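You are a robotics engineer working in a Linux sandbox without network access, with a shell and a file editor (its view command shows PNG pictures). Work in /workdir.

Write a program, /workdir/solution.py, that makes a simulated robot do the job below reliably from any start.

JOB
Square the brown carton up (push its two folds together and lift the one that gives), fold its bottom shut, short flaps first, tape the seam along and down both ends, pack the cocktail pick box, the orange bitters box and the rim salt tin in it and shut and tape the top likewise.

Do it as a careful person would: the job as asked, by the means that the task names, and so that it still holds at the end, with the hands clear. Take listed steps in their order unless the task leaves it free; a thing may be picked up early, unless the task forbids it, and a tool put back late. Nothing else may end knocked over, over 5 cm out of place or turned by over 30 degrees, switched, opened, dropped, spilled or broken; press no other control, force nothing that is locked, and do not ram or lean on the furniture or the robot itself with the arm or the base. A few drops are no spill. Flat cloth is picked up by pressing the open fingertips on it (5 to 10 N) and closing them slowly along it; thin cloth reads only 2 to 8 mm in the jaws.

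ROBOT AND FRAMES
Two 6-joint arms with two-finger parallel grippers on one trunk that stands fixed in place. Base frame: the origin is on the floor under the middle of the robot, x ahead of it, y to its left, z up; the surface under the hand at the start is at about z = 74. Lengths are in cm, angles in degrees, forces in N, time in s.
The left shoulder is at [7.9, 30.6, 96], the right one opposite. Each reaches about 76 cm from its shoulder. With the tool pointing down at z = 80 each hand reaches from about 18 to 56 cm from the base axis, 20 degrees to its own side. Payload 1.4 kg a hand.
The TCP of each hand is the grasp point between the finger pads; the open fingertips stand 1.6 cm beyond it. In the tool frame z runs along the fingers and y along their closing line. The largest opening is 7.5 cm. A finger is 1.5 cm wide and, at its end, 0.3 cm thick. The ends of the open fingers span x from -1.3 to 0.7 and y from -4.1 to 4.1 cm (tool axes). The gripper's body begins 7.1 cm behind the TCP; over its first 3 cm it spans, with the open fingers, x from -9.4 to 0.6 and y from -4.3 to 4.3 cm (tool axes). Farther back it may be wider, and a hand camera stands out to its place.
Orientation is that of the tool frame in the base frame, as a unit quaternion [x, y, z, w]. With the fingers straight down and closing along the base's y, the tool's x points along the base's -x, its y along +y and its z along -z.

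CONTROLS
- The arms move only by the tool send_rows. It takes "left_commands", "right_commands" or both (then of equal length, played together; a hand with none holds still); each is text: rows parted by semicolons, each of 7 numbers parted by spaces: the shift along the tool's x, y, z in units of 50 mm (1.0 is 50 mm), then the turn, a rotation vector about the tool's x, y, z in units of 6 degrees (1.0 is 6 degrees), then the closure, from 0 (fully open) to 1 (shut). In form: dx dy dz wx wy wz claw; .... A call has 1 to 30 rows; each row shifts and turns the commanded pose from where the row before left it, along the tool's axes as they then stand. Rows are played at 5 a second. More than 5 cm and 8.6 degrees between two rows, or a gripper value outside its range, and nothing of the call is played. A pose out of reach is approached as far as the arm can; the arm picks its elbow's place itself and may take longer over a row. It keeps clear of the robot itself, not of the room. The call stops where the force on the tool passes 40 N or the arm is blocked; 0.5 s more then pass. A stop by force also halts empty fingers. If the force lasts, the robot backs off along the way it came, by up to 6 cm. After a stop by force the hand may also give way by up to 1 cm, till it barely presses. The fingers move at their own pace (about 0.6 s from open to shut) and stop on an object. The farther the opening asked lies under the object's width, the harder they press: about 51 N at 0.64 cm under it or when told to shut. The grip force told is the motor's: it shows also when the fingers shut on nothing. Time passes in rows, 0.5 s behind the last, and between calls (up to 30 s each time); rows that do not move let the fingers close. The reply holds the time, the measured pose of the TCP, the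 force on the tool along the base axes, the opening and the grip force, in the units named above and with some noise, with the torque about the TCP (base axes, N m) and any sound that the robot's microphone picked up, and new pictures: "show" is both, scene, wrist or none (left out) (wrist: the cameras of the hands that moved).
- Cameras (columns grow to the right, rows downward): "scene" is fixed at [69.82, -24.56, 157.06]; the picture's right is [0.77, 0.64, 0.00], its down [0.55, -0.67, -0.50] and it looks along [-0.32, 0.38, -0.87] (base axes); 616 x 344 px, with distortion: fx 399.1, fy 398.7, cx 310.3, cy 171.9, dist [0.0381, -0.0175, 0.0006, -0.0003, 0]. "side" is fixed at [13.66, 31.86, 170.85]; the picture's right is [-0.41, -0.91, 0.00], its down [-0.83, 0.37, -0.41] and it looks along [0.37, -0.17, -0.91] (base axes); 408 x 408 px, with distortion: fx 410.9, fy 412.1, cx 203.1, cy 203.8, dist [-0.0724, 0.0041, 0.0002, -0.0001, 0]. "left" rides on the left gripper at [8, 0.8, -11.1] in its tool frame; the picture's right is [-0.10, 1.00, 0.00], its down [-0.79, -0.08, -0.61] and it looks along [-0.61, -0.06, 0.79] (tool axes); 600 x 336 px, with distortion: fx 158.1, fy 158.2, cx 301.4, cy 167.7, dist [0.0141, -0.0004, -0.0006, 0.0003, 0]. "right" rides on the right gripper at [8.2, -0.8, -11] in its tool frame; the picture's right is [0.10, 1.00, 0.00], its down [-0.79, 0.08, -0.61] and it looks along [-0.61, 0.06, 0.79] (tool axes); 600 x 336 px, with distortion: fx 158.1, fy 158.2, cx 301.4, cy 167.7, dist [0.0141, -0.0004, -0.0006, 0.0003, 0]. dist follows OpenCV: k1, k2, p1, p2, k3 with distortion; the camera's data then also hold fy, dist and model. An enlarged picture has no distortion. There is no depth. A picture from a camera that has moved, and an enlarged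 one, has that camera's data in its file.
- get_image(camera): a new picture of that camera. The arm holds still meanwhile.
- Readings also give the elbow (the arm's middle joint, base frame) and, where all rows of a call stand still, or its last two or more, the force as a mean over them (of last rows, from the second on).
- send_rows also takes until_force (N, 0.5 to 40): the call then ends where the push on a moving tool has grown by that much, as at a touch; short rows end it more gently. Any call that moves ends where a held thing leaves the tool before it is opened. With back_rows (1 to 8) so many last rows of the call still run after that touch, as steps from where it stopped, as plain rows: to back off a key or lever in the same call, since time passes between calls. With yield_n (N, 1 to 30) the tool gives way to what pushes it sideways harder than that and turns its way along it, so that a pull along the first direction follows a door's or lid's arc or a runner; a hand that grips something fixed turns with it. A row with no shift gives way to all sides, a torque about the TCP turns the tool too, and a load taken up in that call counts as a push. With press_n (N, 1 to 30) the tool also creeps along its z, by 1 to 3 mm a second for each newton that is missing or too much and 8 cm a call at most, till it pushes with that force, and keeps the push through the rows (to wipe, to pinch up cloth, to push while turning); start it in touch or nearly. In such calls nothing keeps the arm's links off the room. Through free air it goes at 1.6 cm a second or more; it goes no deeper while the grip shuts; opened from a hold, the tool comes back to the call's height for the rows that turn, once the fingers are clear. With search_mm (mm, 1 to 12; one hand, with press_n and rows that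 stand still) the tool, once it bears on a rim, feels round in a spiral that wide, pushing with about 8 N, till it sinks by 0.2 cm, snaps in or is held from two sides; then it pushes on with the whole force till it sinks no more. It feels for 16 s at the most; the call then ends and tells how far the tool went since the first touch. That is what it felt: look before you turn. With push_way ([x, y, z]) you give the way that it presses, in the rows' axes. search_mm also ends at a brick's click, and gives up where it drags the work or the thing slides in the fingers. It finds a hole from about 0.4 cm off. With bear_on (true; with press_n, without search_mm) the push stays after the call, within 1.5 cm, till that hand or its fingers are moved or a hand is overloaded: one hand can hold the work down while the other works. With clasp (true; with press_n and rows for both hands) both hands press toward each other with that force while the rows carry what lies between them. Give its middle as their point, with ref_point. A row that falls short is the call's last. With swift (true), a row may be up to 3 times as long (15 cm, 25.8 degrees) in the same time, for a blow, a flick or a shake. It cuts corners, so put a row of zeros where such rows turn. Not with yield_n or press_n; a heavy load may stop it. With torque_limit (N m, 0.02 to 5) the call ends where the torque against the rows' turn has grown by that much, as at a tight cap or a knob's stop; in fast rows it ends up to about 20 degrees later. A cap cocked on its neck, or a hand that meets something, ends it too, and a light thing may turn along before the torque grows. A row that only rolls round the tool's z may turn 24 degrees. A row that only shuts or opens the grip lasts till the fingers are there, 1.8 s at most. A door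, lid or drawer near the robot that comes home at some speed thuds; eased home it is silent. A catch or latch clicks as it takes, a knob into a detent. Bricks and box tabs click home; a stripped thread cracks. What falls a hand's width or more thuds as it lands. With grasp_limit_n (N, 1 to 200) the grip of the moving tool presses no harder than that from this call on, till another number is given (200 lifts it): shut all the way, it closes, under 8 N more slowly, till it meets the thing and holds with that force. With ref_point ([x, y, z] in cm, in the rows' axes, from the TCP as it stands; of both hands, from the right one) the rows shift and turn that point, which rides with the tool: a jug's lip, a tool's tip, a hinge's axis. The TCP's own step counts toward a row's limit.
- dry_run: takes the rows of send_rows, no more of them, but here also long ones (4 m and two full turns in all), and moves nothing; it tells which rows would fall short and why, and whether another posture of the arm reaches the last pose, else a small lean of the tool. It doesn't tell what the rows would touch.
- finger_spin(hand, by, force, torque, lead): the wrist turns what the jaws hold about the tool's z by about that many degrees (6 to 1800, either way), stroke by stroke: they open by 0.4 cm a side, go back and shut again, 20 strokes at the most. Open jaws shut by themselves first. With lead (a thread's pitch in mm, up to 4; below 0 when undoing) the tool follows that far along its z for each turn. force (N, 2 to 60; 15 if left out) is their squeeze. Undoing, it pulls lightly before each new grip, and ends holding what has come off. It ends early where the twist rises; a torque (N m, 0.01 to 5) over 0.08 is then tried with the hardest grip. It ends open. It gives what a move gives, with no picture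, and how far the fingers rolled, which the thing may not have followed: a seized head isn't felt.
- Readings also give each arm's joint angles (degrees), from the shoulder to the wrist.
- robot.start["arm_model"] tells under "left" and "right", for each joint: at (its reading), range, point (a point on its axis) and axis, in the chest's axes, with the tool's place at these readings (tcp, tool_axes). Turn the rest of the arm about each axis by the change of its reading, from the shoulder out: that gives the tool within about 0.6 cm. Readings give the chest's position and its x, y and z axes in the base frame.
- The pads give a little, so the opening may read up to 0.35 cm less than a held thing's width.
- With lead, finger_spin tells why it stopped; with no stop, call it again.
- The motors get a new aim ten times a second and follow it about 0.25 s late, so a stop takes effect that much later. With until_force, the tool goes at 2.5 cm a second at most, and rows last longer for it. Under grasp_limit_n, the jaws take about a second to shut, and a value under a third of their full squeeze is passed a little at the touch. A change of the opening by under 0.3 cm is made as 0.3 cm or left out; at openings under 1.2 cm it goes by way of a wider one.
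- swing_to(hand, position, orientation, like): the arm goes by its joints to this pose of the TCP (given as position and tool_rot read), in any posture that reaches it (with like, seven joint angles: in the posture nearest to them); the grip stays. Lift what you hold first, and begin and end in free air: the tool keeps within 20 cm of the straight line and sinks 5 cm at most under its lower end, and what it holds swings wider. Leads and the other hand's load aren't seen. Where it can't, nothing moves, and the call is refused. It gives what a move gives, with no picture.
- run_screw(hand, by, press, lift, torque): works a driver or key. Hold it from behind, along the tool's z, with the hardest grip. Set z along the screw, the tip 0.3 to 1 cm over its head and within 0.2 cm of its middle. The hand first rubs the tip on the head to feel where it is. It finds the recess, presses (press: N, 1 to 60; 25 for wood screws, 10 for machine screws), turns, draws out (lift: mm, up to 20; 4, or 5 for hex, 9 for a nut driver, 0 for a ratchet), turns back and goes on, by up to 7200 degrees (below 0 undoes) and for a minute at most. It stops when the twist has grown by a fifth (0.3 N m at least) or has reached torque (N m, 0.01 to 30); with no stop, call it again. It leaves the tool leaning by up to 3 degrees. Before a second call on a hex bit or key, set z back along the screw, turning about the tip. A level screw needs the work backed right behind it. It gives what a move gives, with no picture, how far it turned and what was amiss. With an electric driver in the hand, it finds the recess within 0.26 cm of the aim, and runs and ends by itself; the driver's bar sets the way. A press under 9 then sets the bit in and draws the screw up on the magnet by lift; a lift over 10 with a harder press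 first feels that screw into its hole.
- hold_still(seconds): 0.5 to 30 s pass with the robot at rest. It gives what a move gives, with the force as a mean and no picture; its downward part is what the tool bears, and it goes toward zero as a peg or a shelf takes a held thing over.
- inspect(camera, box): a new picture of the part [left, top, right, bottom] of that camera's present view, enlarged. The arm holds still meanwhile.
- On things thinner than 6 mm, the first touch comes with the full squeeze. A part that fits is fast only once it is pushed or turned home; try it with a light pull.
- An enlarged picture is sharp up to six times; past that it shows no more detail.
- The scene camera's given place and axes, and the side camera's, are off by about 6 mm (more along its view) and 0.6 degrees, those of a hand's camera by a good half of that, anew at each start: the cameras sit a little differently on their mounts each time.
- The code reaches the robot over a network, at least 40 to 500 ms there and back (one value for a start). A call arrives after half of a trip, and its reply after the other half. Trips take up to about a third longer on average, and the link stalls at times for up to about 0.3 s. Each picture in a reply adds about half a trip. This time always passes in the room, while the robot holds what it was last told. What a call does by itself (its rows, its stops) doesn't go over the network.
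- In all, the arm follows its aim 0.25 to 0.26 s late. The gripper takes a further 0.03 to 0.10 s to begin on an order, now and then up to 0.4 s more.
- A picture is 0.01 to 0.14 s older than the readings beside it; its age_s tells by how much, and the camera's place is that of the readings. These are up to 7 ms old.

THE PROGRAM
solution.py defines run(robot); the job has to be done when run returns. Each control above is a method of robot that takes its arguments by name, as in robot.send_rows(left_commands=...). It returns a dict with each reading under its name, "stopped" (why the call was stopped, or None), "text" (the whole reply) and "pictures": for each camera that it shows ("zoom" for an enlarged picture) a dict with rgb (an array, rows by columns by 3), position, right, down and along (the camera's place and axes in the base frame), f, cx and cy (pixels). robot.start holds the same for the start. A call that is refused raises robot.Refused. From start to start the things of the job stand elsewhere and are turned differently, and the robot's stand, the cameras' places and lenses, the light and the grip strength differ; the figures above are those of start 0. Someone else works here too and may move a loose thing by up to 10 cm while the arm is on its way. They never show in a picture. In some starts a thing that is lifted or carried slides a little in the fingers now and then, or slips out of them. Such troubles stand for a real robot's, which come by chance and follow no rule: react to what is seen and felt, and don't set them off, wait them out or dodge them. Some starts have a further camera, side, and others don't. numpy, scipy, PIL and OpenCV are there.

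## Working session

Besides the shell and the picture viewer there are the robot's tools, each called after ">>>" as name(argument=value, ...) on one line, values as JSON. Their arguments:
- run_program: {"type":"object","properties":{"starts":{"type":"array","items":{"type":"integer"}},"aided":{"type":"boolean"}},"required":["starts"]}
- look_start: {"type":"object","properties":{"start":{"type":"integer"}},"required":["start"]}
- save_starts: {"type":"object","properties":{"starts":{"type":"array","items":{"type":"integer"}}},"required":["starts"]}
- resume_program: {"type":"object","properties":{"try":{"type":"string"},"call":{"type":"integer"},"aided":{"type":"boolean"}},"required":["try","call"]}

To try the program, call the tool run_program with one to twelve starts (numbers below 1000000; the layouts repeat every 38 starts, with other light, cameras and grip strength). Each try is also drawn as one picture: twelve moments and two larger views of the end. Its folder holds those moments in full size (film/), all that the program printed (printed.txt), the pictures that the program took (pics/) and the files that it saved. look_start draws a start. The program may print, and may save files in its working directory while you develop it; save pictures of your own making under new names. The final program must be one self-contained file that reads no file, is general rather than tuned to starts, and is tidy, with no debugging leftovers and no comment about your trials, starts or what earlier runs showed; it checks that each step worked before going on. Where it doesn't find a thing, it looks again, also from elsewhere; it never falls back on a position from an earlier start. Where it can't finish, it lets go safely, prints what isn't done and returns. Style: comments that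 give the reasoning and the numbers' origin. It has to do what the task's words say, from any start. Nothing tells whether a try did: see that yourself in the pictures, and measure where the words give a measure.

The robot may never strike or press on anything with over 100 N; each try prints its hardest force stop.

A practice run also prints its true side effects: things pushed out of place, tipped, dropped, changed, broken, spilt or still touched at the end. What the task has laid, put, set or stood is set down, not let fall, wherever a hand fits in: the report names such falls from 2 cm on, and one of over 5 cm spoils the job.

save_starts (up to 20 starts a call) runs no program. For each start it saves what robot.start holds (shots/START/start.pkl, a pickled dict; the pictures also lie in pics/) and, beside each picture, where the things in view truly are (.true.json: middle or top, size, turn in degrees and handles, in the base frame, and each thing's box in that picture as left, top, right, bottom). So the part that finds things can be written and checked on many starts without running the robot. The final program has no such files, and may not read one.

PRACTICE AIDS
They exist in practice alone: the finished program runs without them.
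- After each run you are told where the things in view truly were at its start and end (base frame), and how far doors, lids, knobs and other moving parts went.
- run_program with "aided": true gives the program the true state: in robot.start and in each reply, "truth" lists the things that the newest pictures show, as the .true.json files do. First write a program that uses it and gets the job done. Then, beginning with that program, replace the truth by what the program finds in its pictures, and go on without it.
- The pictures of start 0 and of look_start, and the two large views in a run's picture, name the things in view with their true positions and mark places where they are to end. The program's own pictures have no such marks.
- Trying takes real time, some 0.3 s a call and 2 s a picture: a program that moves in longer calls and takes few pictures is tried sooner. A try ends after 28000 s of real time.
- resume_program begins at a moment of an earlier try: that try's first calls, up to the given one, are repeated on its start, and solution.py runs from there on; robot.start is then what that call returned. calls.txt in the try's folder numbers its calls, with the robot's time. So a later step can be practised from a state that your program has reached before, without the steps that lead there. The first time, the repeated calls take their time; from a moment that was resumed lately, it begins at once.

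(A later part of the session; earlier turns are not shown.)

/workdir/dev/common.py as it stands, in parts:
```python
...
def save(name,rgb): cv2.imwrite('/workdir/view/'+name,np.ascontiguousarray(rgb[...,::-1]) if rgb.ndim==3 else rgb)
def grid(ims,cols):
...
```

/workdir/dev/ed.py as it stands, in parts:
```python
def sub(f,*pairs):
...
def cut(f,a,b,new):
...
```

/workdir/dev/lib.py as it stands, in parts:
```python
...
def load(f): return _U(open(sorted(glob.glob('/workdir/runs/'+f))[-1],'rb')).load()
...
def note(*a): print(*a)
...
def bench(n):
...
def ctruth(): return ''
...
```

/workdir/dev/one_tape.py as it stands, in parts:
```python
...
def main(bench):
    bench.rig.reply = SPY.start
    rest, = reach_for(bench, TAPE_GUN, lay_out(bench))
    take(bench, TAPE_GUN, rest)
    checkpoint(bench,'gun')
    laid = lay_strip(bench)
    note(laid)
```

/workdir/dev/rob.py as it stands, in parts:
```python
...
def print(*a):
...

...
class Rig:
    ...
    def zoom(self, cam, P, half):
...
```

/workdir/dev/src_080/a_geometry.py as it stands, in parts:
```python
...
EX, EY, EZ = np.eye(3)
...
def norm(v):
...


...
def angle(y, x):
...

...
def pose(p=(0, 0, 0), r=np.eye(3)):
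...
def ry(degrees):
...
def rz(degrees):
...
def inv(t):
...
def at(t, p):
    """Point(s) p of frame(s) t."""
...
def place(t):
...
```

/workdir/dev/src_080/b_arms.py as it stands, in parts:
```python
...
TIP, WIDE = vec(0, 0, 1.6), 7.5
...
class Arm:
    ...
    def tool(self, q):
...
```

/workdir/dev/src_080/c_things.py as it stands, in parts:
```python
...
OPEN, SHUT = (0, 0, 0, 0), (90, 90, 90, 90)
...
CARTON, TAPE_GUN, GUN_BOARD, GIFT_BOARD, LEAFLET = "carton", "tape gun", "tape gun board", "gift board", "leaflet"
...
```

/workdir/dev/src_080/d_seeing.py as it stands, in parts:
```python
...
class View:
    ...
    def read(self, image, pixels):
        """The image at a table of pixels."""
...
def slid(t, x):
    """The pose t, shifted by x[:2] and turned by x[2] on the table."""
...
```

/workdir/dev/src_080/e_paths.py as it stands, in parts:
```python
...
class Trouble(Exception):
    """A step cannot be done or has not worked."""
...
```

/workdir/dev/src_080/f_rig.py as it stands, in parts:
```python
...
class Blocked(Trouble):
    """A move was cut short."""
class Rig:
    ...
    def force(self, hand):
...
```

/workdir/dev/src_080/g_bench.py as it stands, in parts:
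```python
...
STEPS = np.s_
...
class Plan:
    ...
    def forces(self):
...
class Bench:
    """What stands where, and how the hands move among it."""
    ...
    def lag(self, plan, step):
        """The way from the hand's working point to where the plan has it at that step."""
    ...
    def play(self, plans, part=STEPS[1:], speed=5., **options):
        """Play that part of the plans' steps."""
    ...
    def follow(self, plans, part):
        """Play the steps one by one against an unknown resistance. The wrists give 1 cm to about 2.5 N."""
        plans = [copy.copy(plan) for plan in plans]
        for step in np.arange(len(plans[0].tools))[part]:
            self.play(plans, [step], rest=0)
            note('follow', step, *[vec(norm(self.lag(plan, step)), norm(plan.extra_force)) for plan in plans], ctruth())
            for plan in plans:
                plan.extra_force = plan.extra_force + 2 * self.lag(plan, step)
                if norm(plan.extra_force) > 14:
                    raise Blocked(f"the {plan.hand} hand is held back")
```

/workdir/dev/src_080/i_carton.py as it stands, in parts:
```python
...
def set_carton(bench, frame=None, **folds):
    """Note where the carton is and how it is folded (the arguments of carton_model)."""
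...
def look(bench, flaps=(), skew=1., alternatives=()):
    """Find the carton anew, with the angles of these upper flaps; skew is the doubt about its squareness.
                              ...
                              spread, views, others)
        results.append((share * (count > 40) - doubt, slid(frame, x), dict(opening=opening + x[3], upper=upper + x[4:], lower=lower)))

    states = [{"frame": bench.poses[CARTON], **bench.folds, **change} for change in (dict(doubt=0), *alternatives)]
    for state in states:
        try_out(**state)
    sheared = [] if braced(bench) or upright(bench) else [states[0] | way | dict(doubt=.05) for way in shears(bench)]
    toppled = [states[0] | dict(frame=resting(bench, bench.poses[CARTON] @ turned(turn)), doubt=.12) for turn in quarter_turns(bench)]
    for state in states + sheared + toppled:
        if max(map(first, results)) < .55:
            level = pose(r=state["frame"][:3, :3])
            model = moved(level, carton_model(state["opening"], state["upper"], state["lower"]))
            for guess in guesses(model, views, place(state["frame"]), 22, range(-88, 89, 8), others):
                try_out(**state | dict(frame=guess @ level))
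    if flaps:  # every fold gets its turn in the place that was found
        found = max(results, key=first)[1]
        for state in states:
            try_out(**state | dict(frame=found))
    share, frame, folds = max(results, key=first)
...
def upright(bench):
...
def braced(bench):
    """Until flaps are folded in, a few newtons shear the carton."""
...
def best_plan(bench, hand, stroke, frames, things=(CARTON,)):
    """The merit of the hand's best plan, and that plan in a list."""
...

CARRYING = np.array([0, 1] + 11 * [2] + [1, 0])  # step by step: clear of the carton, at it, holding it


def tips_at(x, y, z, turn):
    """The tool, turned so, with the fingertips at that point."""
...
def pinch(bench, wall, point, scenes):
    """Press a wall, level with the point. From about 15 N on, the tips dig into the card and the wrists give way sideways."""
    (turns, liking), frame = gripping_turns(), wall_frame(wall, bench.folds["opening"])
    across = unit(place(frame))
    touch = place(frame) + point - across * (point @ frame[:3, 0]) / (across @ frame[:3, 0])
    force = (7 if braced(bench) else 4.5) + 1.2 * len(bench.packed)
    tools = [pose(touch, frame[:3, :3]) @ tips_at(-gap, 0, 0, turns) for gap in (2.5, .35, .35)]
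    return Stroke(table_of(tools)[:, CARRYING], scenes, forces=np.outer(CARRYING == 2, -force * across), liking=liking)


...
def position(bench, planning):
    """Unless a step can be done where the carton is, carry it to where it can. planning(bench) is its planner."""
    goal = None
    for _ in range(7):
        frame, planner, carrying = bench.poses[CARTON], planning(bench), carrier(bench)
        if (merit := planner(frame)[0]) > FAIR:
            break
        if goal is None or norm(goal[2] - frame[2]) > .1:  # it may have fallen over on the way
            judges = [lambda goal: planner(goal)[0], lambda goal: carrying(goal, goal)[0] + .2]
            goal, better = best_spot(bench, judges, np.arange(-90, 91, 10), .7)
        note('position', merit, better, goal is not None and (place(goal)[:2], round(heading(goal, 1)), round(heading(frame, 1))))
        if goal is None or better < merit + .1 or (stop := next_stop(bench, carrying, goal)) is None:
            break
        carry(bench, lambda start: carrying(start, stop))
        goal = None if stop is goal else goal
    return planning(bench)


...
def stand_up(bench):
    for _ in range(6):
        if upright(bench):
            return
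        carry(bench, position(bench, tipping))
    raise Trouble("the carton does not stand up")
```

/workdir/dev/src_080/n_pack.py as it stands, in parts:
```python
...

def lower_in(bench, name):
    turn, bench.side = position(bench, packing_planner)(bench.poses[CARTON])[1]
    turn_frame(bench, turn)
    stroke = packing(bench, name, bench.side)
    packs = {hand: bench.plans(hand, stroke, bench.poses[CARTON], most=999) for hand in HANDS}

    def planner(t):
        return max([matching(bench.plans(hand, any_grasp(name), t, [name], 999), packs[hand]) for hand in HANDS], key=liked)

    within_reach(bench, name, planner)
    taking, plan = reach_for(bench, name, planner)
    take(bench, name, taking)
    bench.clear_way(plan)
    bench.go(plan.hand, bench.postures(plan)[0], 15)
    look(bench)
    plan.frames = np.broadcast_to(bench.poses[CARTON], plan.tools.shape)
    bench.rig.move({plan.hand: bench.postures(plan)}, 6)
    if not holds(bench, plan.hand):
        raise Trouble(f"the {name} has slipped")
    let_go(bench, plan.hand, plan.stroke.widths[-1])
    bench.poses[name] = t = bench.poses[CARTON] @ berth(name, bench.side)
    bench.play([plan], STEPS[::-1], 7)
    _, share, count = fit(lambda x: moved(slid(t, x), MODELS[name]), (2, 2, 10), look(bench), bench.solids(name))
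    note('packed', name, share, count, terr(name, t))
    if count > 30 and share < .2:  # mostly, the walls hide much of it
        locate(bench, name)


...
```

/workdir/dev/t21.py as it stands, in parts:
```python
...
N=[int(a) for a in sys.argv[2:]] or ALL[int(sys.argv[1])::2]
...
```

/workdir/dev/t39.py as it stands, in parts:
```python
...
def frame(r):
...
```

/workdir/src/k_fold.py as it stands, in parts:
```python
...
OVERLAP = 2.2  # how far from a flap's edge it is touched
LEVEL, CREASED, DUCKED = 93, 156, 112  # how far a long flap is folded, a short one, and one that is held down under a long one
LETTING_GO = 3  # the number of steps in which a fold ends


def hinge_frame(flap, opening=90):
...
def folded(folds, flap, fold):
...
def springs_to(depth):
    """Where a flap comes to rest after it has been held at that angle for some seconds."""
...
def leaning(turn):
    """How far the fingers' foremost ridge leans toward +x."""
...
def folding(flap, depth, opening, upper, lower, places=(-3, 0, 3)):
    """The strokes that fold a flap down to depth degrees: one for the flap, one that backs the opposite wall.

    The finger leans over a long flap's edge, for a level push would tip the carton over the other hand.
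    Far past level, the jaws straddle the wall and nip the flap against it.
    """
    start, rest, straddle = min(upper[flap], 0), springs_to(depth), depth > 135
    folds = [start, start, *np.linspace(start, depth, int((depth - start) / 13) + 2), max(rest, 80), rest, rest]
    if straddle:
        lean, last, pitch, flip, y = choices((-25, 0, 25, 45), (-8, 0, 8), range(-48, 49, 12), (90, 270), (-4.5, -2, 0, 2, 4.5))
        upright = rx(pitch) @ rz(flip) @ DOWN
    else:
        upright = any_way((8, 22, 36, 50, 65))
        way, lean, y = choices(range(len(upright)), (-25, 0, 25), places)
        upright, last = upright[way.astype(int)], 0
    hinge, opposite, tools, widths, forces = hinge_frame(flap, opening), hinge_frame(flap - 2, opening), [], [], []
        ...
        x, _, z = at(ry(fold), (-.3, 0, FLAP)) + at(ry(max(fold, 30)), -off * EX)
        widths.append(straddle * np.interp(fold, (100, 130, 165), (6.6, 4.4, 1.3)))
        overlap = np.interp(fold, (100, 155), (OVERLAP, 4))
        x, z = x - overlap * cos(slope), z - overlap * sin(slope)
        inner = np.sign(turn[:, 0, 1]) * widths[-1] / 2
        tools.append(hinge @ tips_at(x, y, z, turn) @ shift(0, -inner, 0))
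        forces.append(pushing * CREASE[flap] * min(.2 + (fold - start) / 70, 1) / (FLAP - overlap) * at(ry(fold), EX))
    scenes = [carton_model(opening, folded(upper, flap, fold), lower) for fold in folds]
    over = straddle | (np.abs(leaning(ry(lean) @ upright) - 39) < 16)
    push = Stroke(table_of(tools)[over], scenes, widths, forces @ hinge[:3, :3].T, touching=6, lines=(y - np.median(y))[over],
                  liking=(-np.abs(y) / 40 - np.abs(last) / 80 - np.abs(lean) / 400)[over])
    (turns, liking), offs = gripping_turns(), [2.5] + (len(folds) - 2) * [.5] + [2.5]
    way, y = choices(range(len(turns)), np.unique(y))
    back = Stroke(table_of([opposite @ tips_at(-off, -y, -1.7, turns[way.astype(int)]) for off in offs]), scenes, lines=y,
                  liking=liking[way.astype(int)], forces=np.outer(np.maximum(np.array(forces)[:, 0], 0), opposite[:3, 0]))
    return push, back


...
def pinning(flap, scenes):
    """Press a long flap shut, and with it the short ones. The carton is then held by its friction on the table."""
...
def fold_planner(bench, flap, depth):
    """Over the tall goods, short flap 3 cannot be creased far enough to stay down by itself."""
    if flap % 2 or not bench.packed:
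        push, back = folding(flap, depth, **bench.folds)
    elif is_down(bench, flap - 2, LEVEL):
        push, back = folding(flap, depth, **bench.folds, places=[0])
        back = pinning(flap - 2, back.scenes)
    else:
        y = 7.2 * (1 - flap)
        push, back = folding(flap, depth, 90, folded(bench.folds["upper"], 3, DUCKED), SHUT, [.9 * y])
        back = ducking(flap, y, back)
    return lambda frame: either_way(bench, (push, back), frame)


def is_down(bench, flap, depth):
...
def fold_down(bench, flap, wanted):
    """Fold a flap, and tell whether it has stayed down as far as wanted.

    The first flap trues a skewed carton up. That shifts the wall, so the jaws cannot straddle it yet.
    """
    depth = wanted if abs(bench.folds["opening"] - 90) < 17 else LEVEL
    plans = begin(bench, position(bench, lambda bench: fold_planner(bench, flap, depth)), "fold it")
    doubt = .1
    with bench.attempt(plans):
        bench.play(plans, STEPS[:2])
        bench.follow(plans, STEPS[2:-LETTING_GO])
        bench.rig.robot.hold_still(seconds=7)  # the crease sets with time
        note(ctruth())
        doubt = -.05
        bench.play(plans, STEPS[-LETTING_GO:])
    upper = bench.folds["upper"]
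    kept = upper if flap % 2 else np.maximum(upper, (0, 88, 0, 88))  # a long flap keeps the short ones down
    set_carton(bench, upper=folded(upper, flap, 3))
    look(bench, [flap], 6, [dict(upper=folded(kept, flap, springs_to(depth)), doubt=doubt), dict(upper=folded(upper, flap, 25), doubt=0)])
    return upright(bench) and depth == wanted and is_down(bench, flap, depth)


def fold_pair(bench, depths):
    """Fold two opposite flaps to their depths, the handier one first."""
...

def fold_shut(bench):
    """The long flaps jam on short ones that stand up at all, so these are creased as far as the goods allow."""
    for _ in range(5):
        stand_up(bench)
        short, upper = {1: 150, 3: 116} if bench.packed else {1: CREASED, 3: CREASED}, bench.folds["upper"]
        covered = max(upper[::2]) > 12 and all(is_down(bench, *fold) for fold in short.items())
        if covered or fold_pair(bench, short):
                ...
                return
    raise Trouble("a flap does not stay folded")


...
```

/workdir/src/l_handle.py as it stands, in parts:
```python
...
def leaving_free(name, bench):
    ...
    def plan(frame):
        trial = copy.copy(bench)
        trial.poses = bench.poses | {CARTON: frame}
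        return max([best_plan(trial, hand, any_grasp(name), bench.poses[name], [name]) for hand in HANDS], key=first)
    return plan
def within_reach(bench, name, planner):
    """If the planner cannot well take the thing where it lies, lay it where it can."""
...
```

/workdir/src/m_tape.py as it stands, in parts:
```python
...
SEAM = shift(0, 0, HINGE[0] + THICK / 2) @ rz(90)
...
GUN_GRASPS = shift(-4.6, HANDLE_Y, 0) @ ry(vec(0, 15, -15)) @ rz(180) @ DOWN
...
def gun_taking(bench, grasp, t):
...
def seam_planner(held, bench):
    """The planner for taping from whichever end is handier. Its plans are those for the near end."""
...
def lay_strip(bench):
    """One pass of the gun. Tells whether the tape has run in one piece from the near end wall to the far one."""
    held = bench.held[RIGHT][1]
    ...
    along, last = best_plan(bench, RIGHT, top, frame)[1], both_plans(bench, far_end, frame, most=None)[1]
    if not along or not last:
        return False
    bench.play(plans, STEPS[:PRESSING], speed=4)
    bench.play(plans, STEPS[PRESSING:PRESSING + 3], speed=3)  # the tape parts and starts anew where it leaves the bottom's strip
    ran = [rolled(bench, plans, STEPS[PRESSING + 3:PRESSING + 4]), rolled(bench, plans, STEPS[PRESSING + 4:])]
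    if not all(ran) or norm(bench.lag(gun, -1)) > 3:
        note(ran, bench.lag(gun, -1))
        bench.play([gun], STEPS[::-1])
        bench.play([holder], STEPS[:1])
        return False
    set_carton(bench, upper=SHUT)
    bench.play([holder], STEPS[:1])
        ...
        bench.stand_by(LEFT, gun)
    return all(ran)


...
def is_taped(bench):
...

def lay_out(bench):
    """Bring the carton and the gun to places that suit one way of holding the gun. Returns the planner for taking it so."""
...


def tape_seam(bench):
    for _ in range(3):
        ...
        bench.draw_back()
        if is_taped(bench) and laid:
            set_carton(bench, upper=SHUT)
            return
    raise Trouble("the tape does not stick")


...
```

```bash
cd /workdir; cat dev/hook.py; sed -n '/^228/,/^26[0-6]/p' runs/082_start645779/log.txt | cut -c1-100; cat dev/ed.py
```

```text
# ================= dev hook
import pickle, base64, traceback, time as _time, sys as _sys, io as _io
np.set_printoptions(precision=1, suppress=True, linewidth=220)
_LOG = []
class Spy:
    def __init__(s, robot, n=0):
        s.r, s.n, s.start, s.Refused, s.truth, s.now, s.calls = robot, n, robot.start, robot.Refused, {}, {}, []
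        s.take(robot.start)
    def take(s, r):
        s.now = {t['name']: t for t in r.get('truth', [])}; s.truth.update(s.now)
    def __getattr__(s, k):
        f = getattr(s.r, k)
        def g(**kw):
            s.n += 1
            r = f(**kw); s.take(r)
            s.calls.append((s.n, k, {a: b for a, b in r.items() if a not in ('pictures', 'text')}))
            if r.get('heard'): note('   heard', r['heard'])
            return r
        return g
def note(*a):
    _LOG.append('%d ' % SPY.n + ' '.join('%.2f' % x if isinstance(x, float) else str(x) for x in a))
def ctruth():
    T = SPY.now
    a = lambda k: '%d' % round(T['brown carton ' + k]['now']) if 'brown carton ' + k in T else '-'
    c = T.get('brown carton', {})
    return ' '.join(str(x) for x in ['|C', *c.get('centre', []), 'y', c.get('yaw'), 't', c.get('tilt'), 'W', a('left wall'), 'b', *[a(k + ' bottom flap') for k in ('left', 'right', 'front', 'back')], 't', *[a(k + ' top flap') for k in ('left', 'right', 'front', 'back')]])
class _P(pickle.Pickler):
    def persistent_id(s, o):
        if isinstance(o, Spy): return 'SPY'
        if isinstance(o, type) and globals().get(o.__name__) is o and o.__module__ == __name__: return o.__name__
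class _U(pickle.Unpickler):
    def persistent_load(s, k): return globals()[k]
def dumps(o):
    b = _io.BytesIO(); _P(b).dump(o); return b.getvalue()
def loads(b): return _U(_io.BytesIO(b)).load()
def checkpoint(bench, name):
    note('== checkpoint', name); open(f'cp_{name}_{SPY.n}.pkl', 'wb').write(dumps(bench))
def zoom(bench, cam, P, half):
    v = bench.rig.view(cam); u, w = v.project(np.array(P, float)); r = half * v.focus[0] / norm(P - place(v.eye)); H, W = v.rgb.shape[:2]
    SPY.inspect(camera=cam, box=[int(max(u - r, 0)), int(max(w - r, 0)), int(min(u + r, W)), int(min(w + r, H))])
VIEWS = []
_view = Rig.view
def view_(s, *a, **k):
    v = _view(s, *a, **k); v.raw = np.uint8(v.rgb.clip(0, 255)); v.call = SPY.n; v.truth = dict(SPY.now); w = View.__new__(View); w.__dict__.update(v.__dict__, rgb=None, chroma=None); VIEWS.append(w); return v
Rig.view = view_
def run(robot):
    global SPY
    SPY = Spy(robot, CALL)
    try:
        if STATE:
            bench = loads(base64.b64decode(STATE))
            for o, k, v in ((bench, 'held', {}), (bench, 'packed', {}), (bench, 'homes', {}), (bench.rig, 'borne', {h: [] for h in HANDS})): o.__dict__.setdefault(k, v)
        else:
            bench = Bench(Rig(SPY))
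        main(bench)
    except Exception:
        note('FAIL', ' < '.join('%s:%d' % (f.name, f.lineno) for f in traceback.extract_tb(_sys.exc_info()[2])[:0:-1]), repr(_sys.exc_info()[1]))
    finally:
        for v in VIEWS: v.rgb = cv2.imencode('.png', v.raw)[1]; v.chroma = v.raw = None
        open('views.pkl', 'wb').write(dumps(VIEWS)); open('end.pkl', 'wb').write(dumps(bench))
        open('log.txt', 'w').write('\n'.join(_LOG) + '\n'); pickle.dump((SPY.calls, SPY.truth), open('calls.pkl', 'wb'))
def cerr(frame, opening):
    T = SPY.now; W = np.array([place(frame @ wall_frame(i, opening)) for i in range(4)]); out = []
    for k in ('brown carton', 'brown carton back wall', 'brown carton left wall', 'brown carton right wall'):
        if k in T: d = W - T[k]['centre']; out.append(d[norm(d).argmin()])
    return 'err %s %.1f ' % (np.mean(out, 0), norm(np.array(out)).max()) + ctruth() if out else ''
def trace(bench, plans, a, b, every=1, frame=None, speed=5):
    for i in range(a, b, every):
        j = min(i + every, b); bench.play(plans, STEPS[i:j], speed)
        R = (bench.poses[CARTON] if frame is None else frame)[:3, :3]
        note(j - 1, *[(at(bench.rig.tool(p.hand), p.stroke.touch) - at(p.frames[j - 1] @ p.tools[j - 1], p.stroke.touch)) @ R for p in plans], ctruth())
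def terr(name, t):
    T = SPY.now.get('red tape gun' if name == TAPE_GUN else name) or SPY.now.get(name)
    return 'err %s %.1f' % (place(t) - T['centre'], wrap(2 * (heading(t) - T.get('yaw', 0))) / 2) if T else ''
_position = position
def position(bench, planning):
    open(f'cp_at{SPY.n}_{SPY.n}.pkl', 'wb').write(dumps(bench)); return _position(bench, planning)
def fine(bench, plans, a, n, frame=None):
    """from step a-1 to a in n parts"""
    K = bench.poses[CARTON]
    for s in np.linspace(0, 1, n + 1)[1:]:
        mix = lambda t: t[a - 1] * (1 - s) + t[a] * s
        bench.rig.move({p.hand: [mix(bench.postures(p))] for p in plans}, 5, {p.hand: [(p.stroke.touch, p.frames[a][:3, :3] @ mix(p.stroke.forces))] for p in plans}, {p.hand: mix(p.stroke.widths) for p in plans})
        note(*[at(inv(K) @ bench.rig.tool(p.hand), p.stroke.touch) for p in plans], ctruth())
def where():
    return ' < '.join('%s:%d' % (f.name, f.lineno) for f in traceback.extract_tb(_sys.exc_info()[2])[:0:-1])
def job(bench, a=0, b=99):
    rig = bench.rig; t0 = _time.time()
    if FROM:
        rig.reply = SPY.start; a = bench.__dict__.get('stage', a)
    for i, (what, step) in list(enumerate(JOB))[a:b]:
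        bench.stage = i; open(f'cp_s{i}_{SPY.n}.pkl', 'wb').write(dumps(bench)); note(f'== s{i}', what, '%.0fs' % (_time.time() - t0), 'cpu %.0f' % _time.process_time())
        if mishap := persist(bench, step):
            note('GAVE UP', what, mishap); break
    else: note('DONE %.0fs' % (_time.time() - t0))
    bench.draw_back()
    for c in bench.rig.seats: zoom(bench, c, place(bench.poses[CARTON]), 17)
228 look [6.5 7.9 7.3 6.5 7.8 7. ] [ 0.2 -0.1] 87.67 [51.3] 
228 position -1 0.86 (array([38.,  9.]), 108, 98)
228 carry it 1.00 ['left', 'right']
236 look [7.1] [-0.   0.1] 87.32 [] 
237 |C y None t None W - b - - - - t - - - -
238 |C y None t None W - b - - - - t - - - -
244 look [7.  6.5] [-0.   0.2] 88.46 [] 
244 fold it 0.86 ['left', 'right']
250 look [7.8] [ 0.  -0.1] 89.04 [] 
252 follow 2 [0.2 0. ] [0.5 0. ] |C y None t None W - b - - - - t - - - -
253 follow 3 [0.2 0.5] [0.3 1.1] |C y None t None W - b - - - - t - - - -
254 follow 4 [0.3 0.9] [0.9 1.5] |C y None t None W - b - - - - t - - - -
255 follow 5 [0.9 1.1] [1.4 1. ] |C y None t None W - b - - - - t - - - -
256 follow 6 [1.3 2.4] [1.8 3.2] |C y None t None W - b - - - - t - - - -
257 follow 7 [1.6 4.8] [2.1 6.7] |C y None t None W - b - - - - t - - - -
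258 follow 8 [1.7 7.9] [ 2.5 10.8] |C y None t None W - b - - - - t - - - -
258 BLOCKED the right hand is held back |C y None t None W - b - - - - t - - - -
266 look [7.9 6.2 7.9 8.  6.  7.9] [-0.7  0.1] 87.50 [4.6] 
def sub(f,*pairs):
    f='/workdir/'+(f if '/' in f else 'src/'+f+'.py');s=open(f).read()
    for a,b in pairs:
        assert a in s,(f,a); s=s.replace(a,b)
    open(f,'w').write(s)
def cut(f,a,b,new):
    f='/workdir/'+(f if '/' in f else 'src/'+f+'.py');s=open(f).read();i=s.index(a);j=s.index(b,i+1) if b else len(s)
    open(f,'w').write(s[:i]+new+s[j:])
```

```bash
cd /workdir/dev; cat > j1.py <<'E'
def follow(self, plans, part):
    plans = [copy.copy(plan) for plan in plans]; K = self.poses[CARTON] @ hinge_frame(FL, self.folds['opening'])
    for p in plans: note(p.hand, (inv(K) @ p.frames[4] @ p.tools[4])[:3].T.round(2).tolist(), leaning(pose(r=(inv(K) @ p.frames[4] @ p.tools[4])[:3,:3])))
    for step in np.arange(len(plans[0].tools))[part]:
        self.play(plans, [step], rest=0)
        note('follow', step, *[x for plan in plans for x in (at(inv(K) @ self.rig.tool(plan.hand), TIP), self.lag(plan, step) @ K[:3,:3], self.rig.force(plan.hand) @ K[:3,:3])], ctruth())
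        if step in (4, 6, 8):
            for c in self.rig.seats: zoom(self, c, place(self.poses[CARTON]) + 6 * EZ, 15)
        for plan in plans:
            plan.extra_force = plan.extra_force + 2 * self.lag(plan, step)
            if norm(plan.extra_force) > 14:
                raise Blocked(f"the {plan.hand} hand is held back")
Bench.follow = follow
def main(bench):
    global FL
    bench.rig.reply = SPY.start
    FL = 0 if not is_down(bench, 0, LEVEL) else 2
    fold_down(bench, FL, LEVEL)
E
./B j1.py 082_start645779 at228
```

```text
/workdir/runs/082_start645779/cp_at228_228.pkl
```

>>> resume_program(try="082_start645779", call=228, aided=true)

```text
start 645779: the program ran to its end; ended at 502 s after 50 calls; force stops 0; side effects: none; picture: runs/084_start645779/film.png
truly, at the start (base frame, cm): brown carton middle [41.3, 7.4, 74.2], turned -50.0 degrees; cocktail pick box middle [38.1, 35.5, 76.0], turned 94.0 degrees; brown carton inside top [37.8, 4.5, 81.8], turned -50.0 degrees; orange bitters box middle [29.1, 35.0, 76.9], turned 94.0 degrees; rim salt tin middle [47.4, 36.1, 76.8], turned 94.0 degrees; brown carton left bottom flap middle [32.8, 4.2, 74.8], turned to 0.0 degrees (shut 90.0, open 0.0); brown carton front bottom flap middle [34.5, 1.7, 74.2], turned to 0.0 degrees (shut 90.0, open 0.0); brown carton left wall middle [39.3, 9.7, 74.8], turned to 2.0 degrees (shut 90.0, open 0.0); gift board middle [38.6, 35.6, 74.4], turned 94.0 degrees; brown carton back bottom flap middle [44.1, -9.8, 75.1], turned to 0.0 degrees (shut 90.0, open 0.0); brown carton right bottom flap middle [46.3, -11.9, 74.4], turned to -0.0 degrees (shut 90.0, open 0.0); brown carton left top flap middle [45.9, 15.1, 74.8], turned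 to 0.0 degrees (shut 90.0, open 0.0); brown carton back wall middle [50.9, -4.1, 75.1], turned to 178.0 degrees (shut 90.0, open 0.0); brown carton front top flap middle [48.1, 13.1, 74.2], turned to 0.0 degrees (shut 90.0, open 0.0); brown carton back top flap middle [57.7, 1.5, 75.1], turned to 0.0 degrees (shut 90.0, open 0.0); red tape gun middle [43.4, -33.6, 77.8], turned 2.0 degrees
truly, at the end (base frame, cm): brown carton middle [29.1, 6.9, 86.6], turned -73.0 degrees; cocktail pick box middle [38.1, 35.5, 76.0], turned 94.0 degrees; brown carton inside top [36.5, 9.1, 91.1], turned -73.0 degrees; orange bitters box middle [29.1, 35.0, 76.9], turned 94.0 degrees; rim salt tin middle [47.4, 36.1, 76.8], turned 94.0 degrees; brown carton front bottom flap middle [30.7, 7.3, 95.2], turned to 24.7 degrees (shut 90.0, open 0.0); brown carton back wall middle [44.0, 10.7, 86.6], turned to 92.6 degrees (shut 90.0, open 0.0); brown carton back bottom flap middle [41.1, 9.8, 94.0], turned to 52.6 degrees (shut 90.0, open 0.0); brown carton right bottom flap middle [38.7, 2.2, 91.2], turned to 92.3 degrees (shut 90.0, open 0.0); brown carton left bottom flap middle [34.4, 15.3, 91.1], turned to 93.2 degrees (shut 90.0, open 0.0); brown carton back top flap middle [43.9, 10.6, 77.8], turned to 1.3 degrees (shut 90.0, open 0.0); brown carton right wall middle [39.6, -1.5, 86.6], turned to 87.4 degrees (shut 90.0, open 0.0); brown carton left wall middle [33.5, 19.0, 86.6], turned to 87.4 degrees (shut 90.0, open 0.0); brown carton right top flap middle [39.6, -1.5, 78.2], turned to 0.0 degrees (shut 90.0, open 0.0); brown carton front top flap middle [29.2, 6.9, 77.8], turned to 1.9 degrees (shut 90.0, open 0.0); brown carton left top flap middle [33.5, 19.0, 78.2],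 turned to -0.0 degrees (shut 90.0, open 0.0)
truly, parts that move: brown carton left bottom flap turns from 90 (shut) to 0 (open) degrees: 0 at the start, 0 to 155 on the way, 93.2 at the end; brown carton front bottom flap turns from 90 (shut) to 0 (open) degrees: 0 at the start, -7.7 to 32.6 on the way, 24.7 at the end; brown carton left wall turns from 90 (shut) to 0 (open) degrees: 2 at the start, 2 to 135 on the way, 87.4 at the end; brown carton back bottom flap turns from 90 (shut) to 0 (open) degrees: 0 at the start, 0 to 90.4 on the way, 52.6 at the end; brown carton right bottom flap turns from 90 (shut) to 0 (open) degrees: -0 at the start, -0 to 153.2 on the way, 92.3 at the end; brown carton left top flap turns from 90 (shut) to 0 (open) degrees: 0 at the start, 0 to 0 on the way, -0 at the end; brown carton back wall turns from 90 (shut) to 0 (open) degrees: 178 at the start, 45 to 178 on the way, 92.6 at the end; brown carton front top flap turns from 90 (shut) to 0 (open) degrees: 0 at the start, 0 to 4.5 on the way, 1.9 at the end
```

```bash
cd /workdir/runs/084_start645779; tail -15 log.txt | cut -c1-230; ls pics | grep zoom | grep png; cd /workdir/dev; python3 -c "
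from lib import *
import glob
F=sorted(glob.glob('/workdir/runs/084_start645779/pics/*zoom*.png'))
save('p.png',grid([cv2.resize(cv2.imread(f)[:,:,::-1],(500,500)) for f in F[0::2]+F[1::2]],3))"
```

```text
244 fold it 0.86 ['left', 'right']
250 look [7.8] [ 0.  -0.1] 89.32 [] err [0.2 0.1 0.1] 0.3 |C 30.4 6.7 86.6 y -71.0 t 90 W 89 b 93 92 -1 53 t 0 0 1 1
251 left [[-0.37, -0.46, 0.81], [-0.8, 0.6, -0.03], [-0.47, -0.66, -0.59], [16.6, -2.18, -0.75]] 118.64
251 right [[-0.93, 0.0, -0.37], [-0.0, 1.0, 0.0], [0.37, -0.0, -0.93], [1.17, -2.95, 6.67]] 26.45
252 follow 2 [15.7 -3.1 -1.9] [ 0.2 -0.1  0.2] [-0.9  1.1  0.9] [-0.9 -2.9  5.9] [-0.4 -0.1 -0.2] [-3.2 -1.5  1.4] |C 30.3 6.7 86.6 y -71.0 t 90 W 89 b 93 92 3 53 t 0 0 1 1
253 follow 3 [15.8 -3.3 -1.7] [0. 0. 0.] [-2.6  1.6  0.4] [ 0.4 -3.   5.8] [-0.1  0.  -0.2] [-4.6 -1.4  2.1] |C 30.5 6.7 86.6 y -71.0 t 90 W 89 b 93 92 11 53 t 0 0 0 2
254 follow 4 [16.  -3.3 -1.8] [-0.1  0.1  0.1] [ 2.7  1.  -0.8] [ 1.1 -3.3  5. ] [0.7 0.4 0.2] [-9.3 -2.6  0.5] |C 30.3 7.0 88.4 y -72.0 t 97 W 88 b 93 92 14 52 t 0 0 0 0
259 follow 5 [16.3 -3.3 -1.9] [-0.5  0.1  0.2] [ 8.6  0.  -0.6] [ 1.5 -3.2  4.3] [1.4 0.2 0.4] [-7.   1.4  5.7] |C 30.6 7.2 88.6 y -72.0 t 98 W 87 b 93 92 15 52 t 0 0 0 1
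260 follow 6 [16.8 -3.4 -2. ] [-1.   0.2  0.3] [ 9.3  2.  -0. ] [ 1.9 -3.2  3.4] [1.8 0.3 0.6] [-12.4   0.3   6.4] |C 31.2 7.4 88.7 y -72.0 t 98 W 87 b 93 92 16 52 t 0 0 0 4
265 follow 7 [17.1 -3.5 -2. ] [-1.3  0.2  0.3] [15.7  0.4  0.7] [ 2.4 -2.8  2.9] [ 2.1 -0.2  0.2] [-20.2  -2.1   6.3] |C 31.6 7.6 88.1 y -72.0 t 97 W 87 b 93 92 19 52 t 0 0 0 10
266 follow 8 [15.4 -3.4 -1.7] [ 0.4  0.1 -0. ] [ 5.9 -1.8 -4.3] [ 8.9 -1.7  3.3] [-3.9 -1.2 -1.1] [-9.5  0.4  6.9] |C 30.0 10.2 87.6 y -84.0 t 94 W 88 b 93 92 33 53 t 0 0 1 0
271 follow 9 [14.8 -3.1 -1.3] [ 1.  -0.1 -0.4] [-2.2  0.1 -0.8] [ 6.4 -2.9  0.8] [-1.  -0.   0.3] [-1.2  2.2  5.8] |C 29.4 7.2 86.6 y -73.0 t 90 W 87 b 93 92 31 69 t 0 0 1 2
272 follow 10 [15.1 -3.2 -1.4] [ 0.7 -0.  -0.3] [ 2.1 -1.   0.3] [ 5.7 -3.3 -0.4] [-0.2  0.4  0.4] [1.7 2.5 9.3] |C 29.3 7.0 86.6 y -73.0 t 90 W 87 b 93 92 24 61 t 0 0 2 1
273 |C 29.3 7.0 86.6 y -73.0 t 90 W 87 b 93 92 24 61 t 0 0 2 1
278 look [7.7 7.7 7.7 7.6 7.8 7.7] [-1.2 -0.3] 87.93 [52.4] err [0.2 0.1 0.1] 0.3 |C 29.1 6.9 86.6 y -73.0 t 90 W 87 b 93 92 25 53 t 0 0 2 1
295_zoom.png
297_zoom.png
301_zoom.png
303_zoom.png
307_zoom.png
309_zoom.png
```

View /workdir/view/p.png

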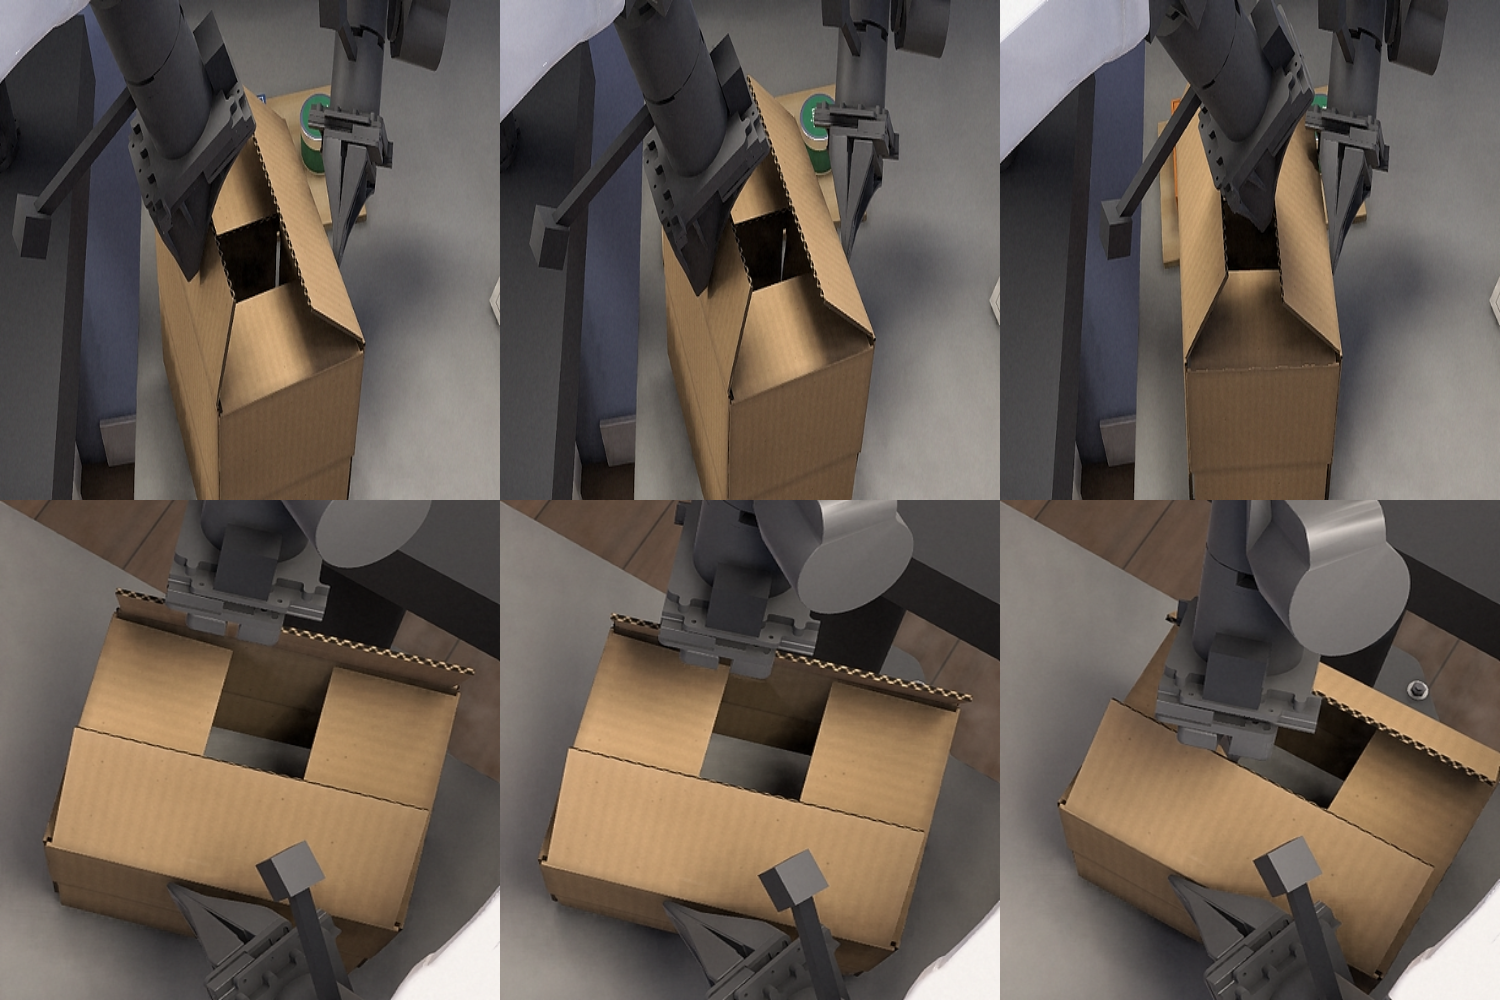

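```bash
cd /workdir/dev; cat > t62.py <<'E'
"""bottom long-flap folds: finger's lean against largest lag"""
from lib import *
import sys,re,glob,pickle
from scipy.spatial.transform import Rotation as Ro
out=[]
for run in sys.argv[1:]:
  for d in sorted(glob.glob('/workdir/runs/'+run+'*')):
    L=open(d+'/log.txt').read().split('\n');st='';F=[]
    for l in L:
        if '== s' in l: st=l.split()[2]
        if 'fold it' in l: F.append([st])
        m=re.search(r'follow (\d+) \[\s*([\d.]+)\s+([\d.]+)\s*\] \[\s*([\d.]+)\s+([\d.]+)\s*\].* t (\w+) W',l)
        if m: F[-1].append((int(l.split()[0]),max(float(m[2]),float(m[4])),m[6]))
    F=[f for f in F if f[0]=='s2' and len(f)>3]
    if not F: continue
    C={c[0]:c[2] for c in pickle.load(open(d+'/calls.pkl','rb'))[0]};k=0
    for f in F:
        r=C[f[1][0]]
        if max(r['left_width'],r['right_width'])>2: continue
        k+=1
        T=sorted([pose(np.array(r[h+'_position']),Ro.from_quat(r[h+'_tool_rot']).as_matrix()) for h in HANDS],key=lambda t:-at(t,TIP)[2])
        x=at(T[1],TIP)-at(T[0],TIP);R=rz(-angle(x[1],x[0]))
        t=R@pose(r=T[0][:3,:3])
        out.append((float(leaning(t)),d.split('start')[1],k,max(a[1] for a in f[1:]),max([abs(int(a[2])-90) for a in f[1:] if a[2]!='None'],default='-')))
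for k in (1,2,3): print(k,' | '.join('%d:%.1f,%s'%(a[0],a[3],a[4]) for a in sorted(out,key=first) if min(a[2],3)==k))
E
python3 t62.py 07 080 081 082
```

```text
Traceback (most recent call last):
  File "/workdir/dev/t62.py", line 13, in <module>
    if m: F[-1].append((int(l.split()[0]),max(float(m[2]),float(m[4])),m[6]))
          ~^^^^
IndexError: list index out of range
```

```bash
cd /workdir/dev; sed -i 's/if m: F\[-1\]/if m and F: F[-1]/' t62.py; python3 t62.py 07 080 081 082
```

```text
1 25:0.4,- | 25:0.9,1 | 26:0.7,- | 26:0.5,0 | 26:0.8,- | 27:4.3,- | 27:0.8,0 | 29:0.7,1 | 29:0.8,0 | 30:0.9,1 | 30:1.6,5 | 30:0.5,0 | 31:0.5,0 | 31:1.8,- | 31:0.7,- | 31:0.8,0 | 31:0.5,1 | 32:0.5,0 | 33:0.6,0 | 33:0.9,0 | 33:0.6,0 | 33:0.5,1 | 34:0.5,- | 35:0.6,1 | 35:1.3,- | 36:0.5,1 | 36:0.7,0 | 37:0.4,0 | 38:0.7,2 | 38:0.6,0 | 38:0.6,0 | 38:0.8,2 | 39:1.0,0 | 39:1.1,1 | 40:0.7,0 | 40:1.4,- | 40:0.6,1 | 41:1.0,0 | 41:0.5,0 | 42:0.6,0 | 42:1.0,1 | 42:0.6,0 | 43:0.6,0 | 43:1.3,- | 45:1.1,1 | 46:0.9,0 | 47:0.9,- | 47:1.0,0 | 51:0.9,-
2 15:0.6,0 | 19:0.6,0 | 19:0.8,0 | 20:1.2,0 | 20:0.7,0 | 20:0.6,0 | 20:0.6,0 | 20:0.6,2 | 22:0.5,- | 23:4.0,7 | 23:0.6,0 | 23:2.3,- | 24:0.8,0 | 24:1.0,0 | 25:0.7,0 | 25:1.2,1 | 25:0.7,- | 25:3.9,- | 26:0.6,- | 26:0.5,0 | 26:0.6,1 | 26:2.4,8 | 26:0.7,- | 26:0.6,1 | 26:1.2,1 | 27:0.5,- | 27:0.5,0 | 27:0.6,0 | 27:1.0,0 | 27:2.4,10 | 27:2.8,21 | 28:2.4,13 | 28:0.6,0 | 28:0.6,0 | 28:1.3,9 | 28:3.2,7 | 29:2.0,0 | 29:2.5,- | 29:0.5,- | 31:1.2,5 | 31:1.4,0 | 31:0.7,0 | 32:1.6,2 | 32:0.6,0 | 37:1.6,- | 42:1.4,- | 44:1.4,- | 49:1.0,0 | 55:0.8,0
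3 19:0.8,- | 21:2.3,- | 22:0.6,- | 22:2.6,- | 23:0.6,0 | 24:0.5,1 | 25:1.1,- | 25:0.9,- | 25:1.7,- | 25:1.3,- | 25:1.4,- | 27:1.2,3 | 27:0.7,- | 28:1.4,- | 28:0.6,0 | 28:0.5,- | 29:1.0,1 | 40:1.3,- | 50:2.1,- | 52:4.2,- | 54:1.9,-
```

```bash
cd /workdir/dev; cp -r ../src src_082; cat > e_tmp.py <<'E'
from ed import *
sub('k_fold',
('''LEVEL, CREASED, DUCKED = 93, 156, 112  # how far a long flap is folded, a short one, and one that is held down under a long one
''','''LEVEL, CREASED, DUCKED = 93, 156, 112  # how far a long flap is folded, a short one, and one that is held down under a long one
TRUING = 80  # folded this far, a short flap has pushed a skewed carton nearly square
'''),
("springs_to(depth), depth > 135\n","springs_to(depth), depth > 135 or depth == TRUING\n"),
('''    over = straddle | (np.abs(leaning(ry(lean) @ upright) - 39) < 16)
''','''    amiss = np.abs(leaning(ry(lean) @ upright) - 39) * (not straddle)
    over = amiss < 16
'''),
("- np.abs(lean) / 400)[over])","- np.abs(lean) / 400 - amiss / 100)[over])"),
('''    if flap % 2 or not bench.packed:
        push, back = folding(flap, depth, **bench.folds)
    elif is_down(bench, flap - 2, LEVEL):
        push, back = folding(flap, depth, **bench.folds, places=[0])
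        back = pinning(flap - 2, back.scenes)
''','''    if flap % 2 == 0 and is_down(bench, flap - 2, LEVEL):
        push, back = folding(flap, depth, **bench.folds, places=[0])
        back = pinning(flap - 2, back.scenes)
    elif flap % 2 or not bench.packed:
        push, back = folding(flap, depth, **bench.folds)
'''),
("so the jaws cannot straddle it yet.","so the jaws cannot nip it yet."),
('''wanted if abs(bench.folds["opening"] - 90) < 17 else LEVEL''','''TRUING if flap % 2 and abs(bench.folds["opening"] - 90) > 17 else wanted'''),
("        bench.follow(plans, STEPS[2:-LETTING_GO])\n","        lag = bench.follow(plans, STEPS[2:-LETTING_GO])\n"),
("        doubt = -.05\n","        doubt = -.05 if lag < 2.2 else doubt  # a finger that was held back may have slipped off\n"),
('''    look(bench, [flap], 6, [dict(upper=folded(kept, flap, springs_to(depth)), doubt=doubt), dict(upper=folded(upper, flap, 25), doubt=0)])
''','''    done = dict(opening=np.clip(bench.folds["opening"], 83, 97), upper=folded(kept, flap, springs_to(depth)), doubt=doubt)
    look(bench, [flap], 6, [done, dict(upper=folded(upper, flap, 25), doubt=0)])
'''),
("    for _ in range(5):\n        stand_up","    for _ in range(6):\n        stand_up"))
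sub('g_bench',
('''The wrists give 1 cm to about 2.5 N."""
        plans = [copy.copy(plan) for plan in plans]
''','''The wrists give 1 cm to about 2.5 N.

        Returns how far a hand was off its way at the most.
        """
        plans, most = [copy.copy(plan) for plan in plans], 0
'''),
('''                plan.extra_force = plan.extra_force + 2 * self.lag(plan, step)
''','''                lag = self.lag(plan, step)
                plan.extra_force, most = plan.extra_force + 2 * lag, max(most, norm(lag))
'''),
('''hand is held back")''','''hand is held back")
        return most'''))
sub('i_carton',
('''    for state in states + sheared + toppled:
        if max(map(first, results)) < .55:
''','''    for group in (states, sheared, toppled):
        if max(map(first, results)) > .62:
            break
        for state in group:
'''),
('''    tools = [pose(touch, frame[:3, :3]) @ tips_at(-gap, 0, 0, turns) for gap in (2.5, .35, .35)]
''','''    aside = 0 if braced(bench) else .25 * (-1) ** wall  # so that the pinch tends to open the carton rather than to flatten it
    tools = [pose(touch, frame[:3, :3]) @ tips_at(-gap, aside, 0, turns) for gap in (2.5, .35, .35)]
'''),
('''def position(bench, planning):''','''def forgiving(planner, goal):
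    """The planner's merit at the goal, made less if it does not last where a carton that is aimed there may land."""
    if (merit := planner(goal)[0]) < .3:
        return merit
    return min(merit, .3 + .7 * np.mean([merit] + [max(planner(slid(goal, miss))[0], 0) for miss in LANDINGS]))


def supposing(bench, frame):
    """The bench as it would be with the carton in that frame."""
    trial = copy.copy(bench)
    trial.poses = bench.poses | {CARTON: frame}
    return trial


def position(bench, planning):'''),
("judges = [lambda goal: planner(goal)[0], lambda","judges = [functools.partial(forgiving, planner), lambda"),
('''holding it

''','''holding it
LANDINGS = np.array([(1, 1, 4), (1, -1, -4), (-1, 1, -4), (-1, -1, 4)], float)  # how far it may land off its aim, and how turned

'''))
sub('l_handle',
('''        trial = copy.copy(bench)
        trial.poses = bench.poses | {CARTON: frame}
        return max([best_plan(trial, hand,''','''        return max([best_plan(supposing(bench, frame), hand,'''))
sub('n_pack',('''def lower_in(bench, name):
''','''def lower_in(bench, name):
    stand_up(bench)
'''))
sub('m_tape',
('''Tells whether the tape has run in one piece from the near end wall to the far one."""''','''Tells for each stretch of its way whether the tape has run in one piece."""'''),
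('''    if not along or not last:
        return False
''','''    if not along or not last:
        raise Trouble("the gun cannot get along the seam")
'''),
('''    if not all(ran) or norm(bench.lag(gun, -1)) > 3:
        note(ran, bench.lag(gun, -1))
        bench.play([gun], STEPS[::-1])
        bench.play([holder], STEPS[:1])
        return False
''','''    ran[-1] &= norm(bench.lag(gun, -1)) < 3
    if not all(ran):
        note(ran, bench.lag(gun, -1))
        gun.frames, gun.extra_force = gun.frames @ pose(SEAM[:3, :3] @ (-1, 0, 1.2)), -gun.forces()  # backward, the roller would dig in
        bench.play([gun], STEPS[::-1])
        bench.play([holder], STEPS[:1])
        return ran
'''),
("    return all(ran)\n","    return ran\n"),
('''        stand_up(bench)
        rest,''','''        fold_shut(bench)
        rest,'''),
("laid = lay_strip","ran = lay_strip"),
('''        if is_taped(bench) and laid:
            set_carton(bench, upper=SHUT)
            return
''','''        if is_taped(bench) and all(ran):
            set_carton(bench, upper=SHUT)
            return
        if upright(bench) and not any(ran):  # a flap may stand up farther than the pictures tell
            fold_pair(bench, {0: LEVEL, 2: LEVEL})
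'''))
cut('m_tape','def lay_out','def tape_seam','''def station_planner(grasp, bench):
    """The planner for taping in a place that leaves the gun free to be taken."""
    seam = seam_planner(inv(grasp), bench)

    def plan(frame):
        merit, plans = seam(frame)
        return (merit, plans) if plans and gun_taking(supposing(bench, frame), grasp, bench.poses[TAPE_GUN])[1] else (-1, ())
    return plan


def lay_out(bench):
    """Bring the gun and the carton to places that suit one way of holding the gun. Returns the planner for taking it so."""
    for grasp in GUN_GRASPS:
        taking = functools.partial(gun_taking, bench, grasp)
        within_reach(bench, TAPE_GUN, taking)
        if taking(bench.poses[TAPE_GUN])[1] and position(bench, functools.partial(station_planner, grasp))(bench.poses[CARTON])[1]:
            return taking
    raise Trouble("there is no room for taping")


''')
E
python3 e_tmp.py; sed -i 's/        if step in (4, 6, 8):/        if 0:/; s/^Bench.follow/    return 0\nBench.follow/' j1.py; ./B j1.py 082_start645779 at228; cat t21.py
```

```text
/workdir/runs/082_start645779/cp_at228_228.pkl
from lib import *
import lib,re,traceback
Bench.follow=lambda s,p,part:s.play(p,part)
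def lk(b,flaps=(),skew=1,alternatives=()):
    if flaps: set_carton(b,upper=alternatives[0]['upper'])
N=[int(a) for a in sys.argv[2:]] or ALL[int(sys.argv[1])::2]
lib.where=lambda:''
for n in N:
    b=drify(dry(n));lib.look=lk;t0=time.time();L=[];lib.note=lambda *a:L.append(' '.join('%.2f'%x if isinstance(x,float) else str(x) for x in a if not isinstance(x,list)))
    b.rig.heard="rip";lib.rolled=lambda b,p,s:(b.play(p,s),True)[1];lib.is_taped=lambda *a:True;lib.ease=lambda *a:0
    if os.environ.get('N'):
        for k in (GIFT_BOARD,*GOODS): b.poses[k]=shift(2,2.2,0)@b.poses[k]
    def sq(b):
        slide_clear(b);p=begin(b,lambda f:squeezing(b,f),'square');b.play(p);set_carton(b,opened(b,b.poses[CARTON],90),opening=90)
    try:
        for i,(what,f) in list(enumerate(JOB))[1:int(os.environ.get('Q',99))]:
            (sq if i==1 else f)(b);L.append('<%d %.0fs>'%(i,time.time()-t0))
    except Trouble as e:
        L.append('T'+str(e).upper()+' '+'<'.join(f.name for f in traceback.extract_tb(sys.exc_info()[2])[:0:-1]));save(f'dry{n}.png',top(b))
    s='|'.join(x for x in L if x)
    if os.environ.get('V')=='1': s='|'.join(x for x in L if x[:1] in('<','T') or x[:3] in('pos','fet','sli'))
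    if not os.environ.get('V'):
        M=[x for x in L if re.fullmatch(r'[a-z ]+ 0\.[23]\d',x)]
        s='carries %d fetches %d '%(s.count('carry'),s.count('fetch'))+' '+'|'.join(M)+(' s%d '%i+L[-1] if L[-1][0]=='T' else '')
    s=re.sub(r'(\d\.\d\d)\d+',r'\1',s)
    print(n,re.sub(r'array|np.float64|[\[\](),]| it\b|tape (?=g)|ition|\.(?=[ ,\]])',"",s).replace('1.00','1').replace(' 0.',' .').replace('  ',' '),'%.0fs'%(time.time()-t0),flush=True)
```

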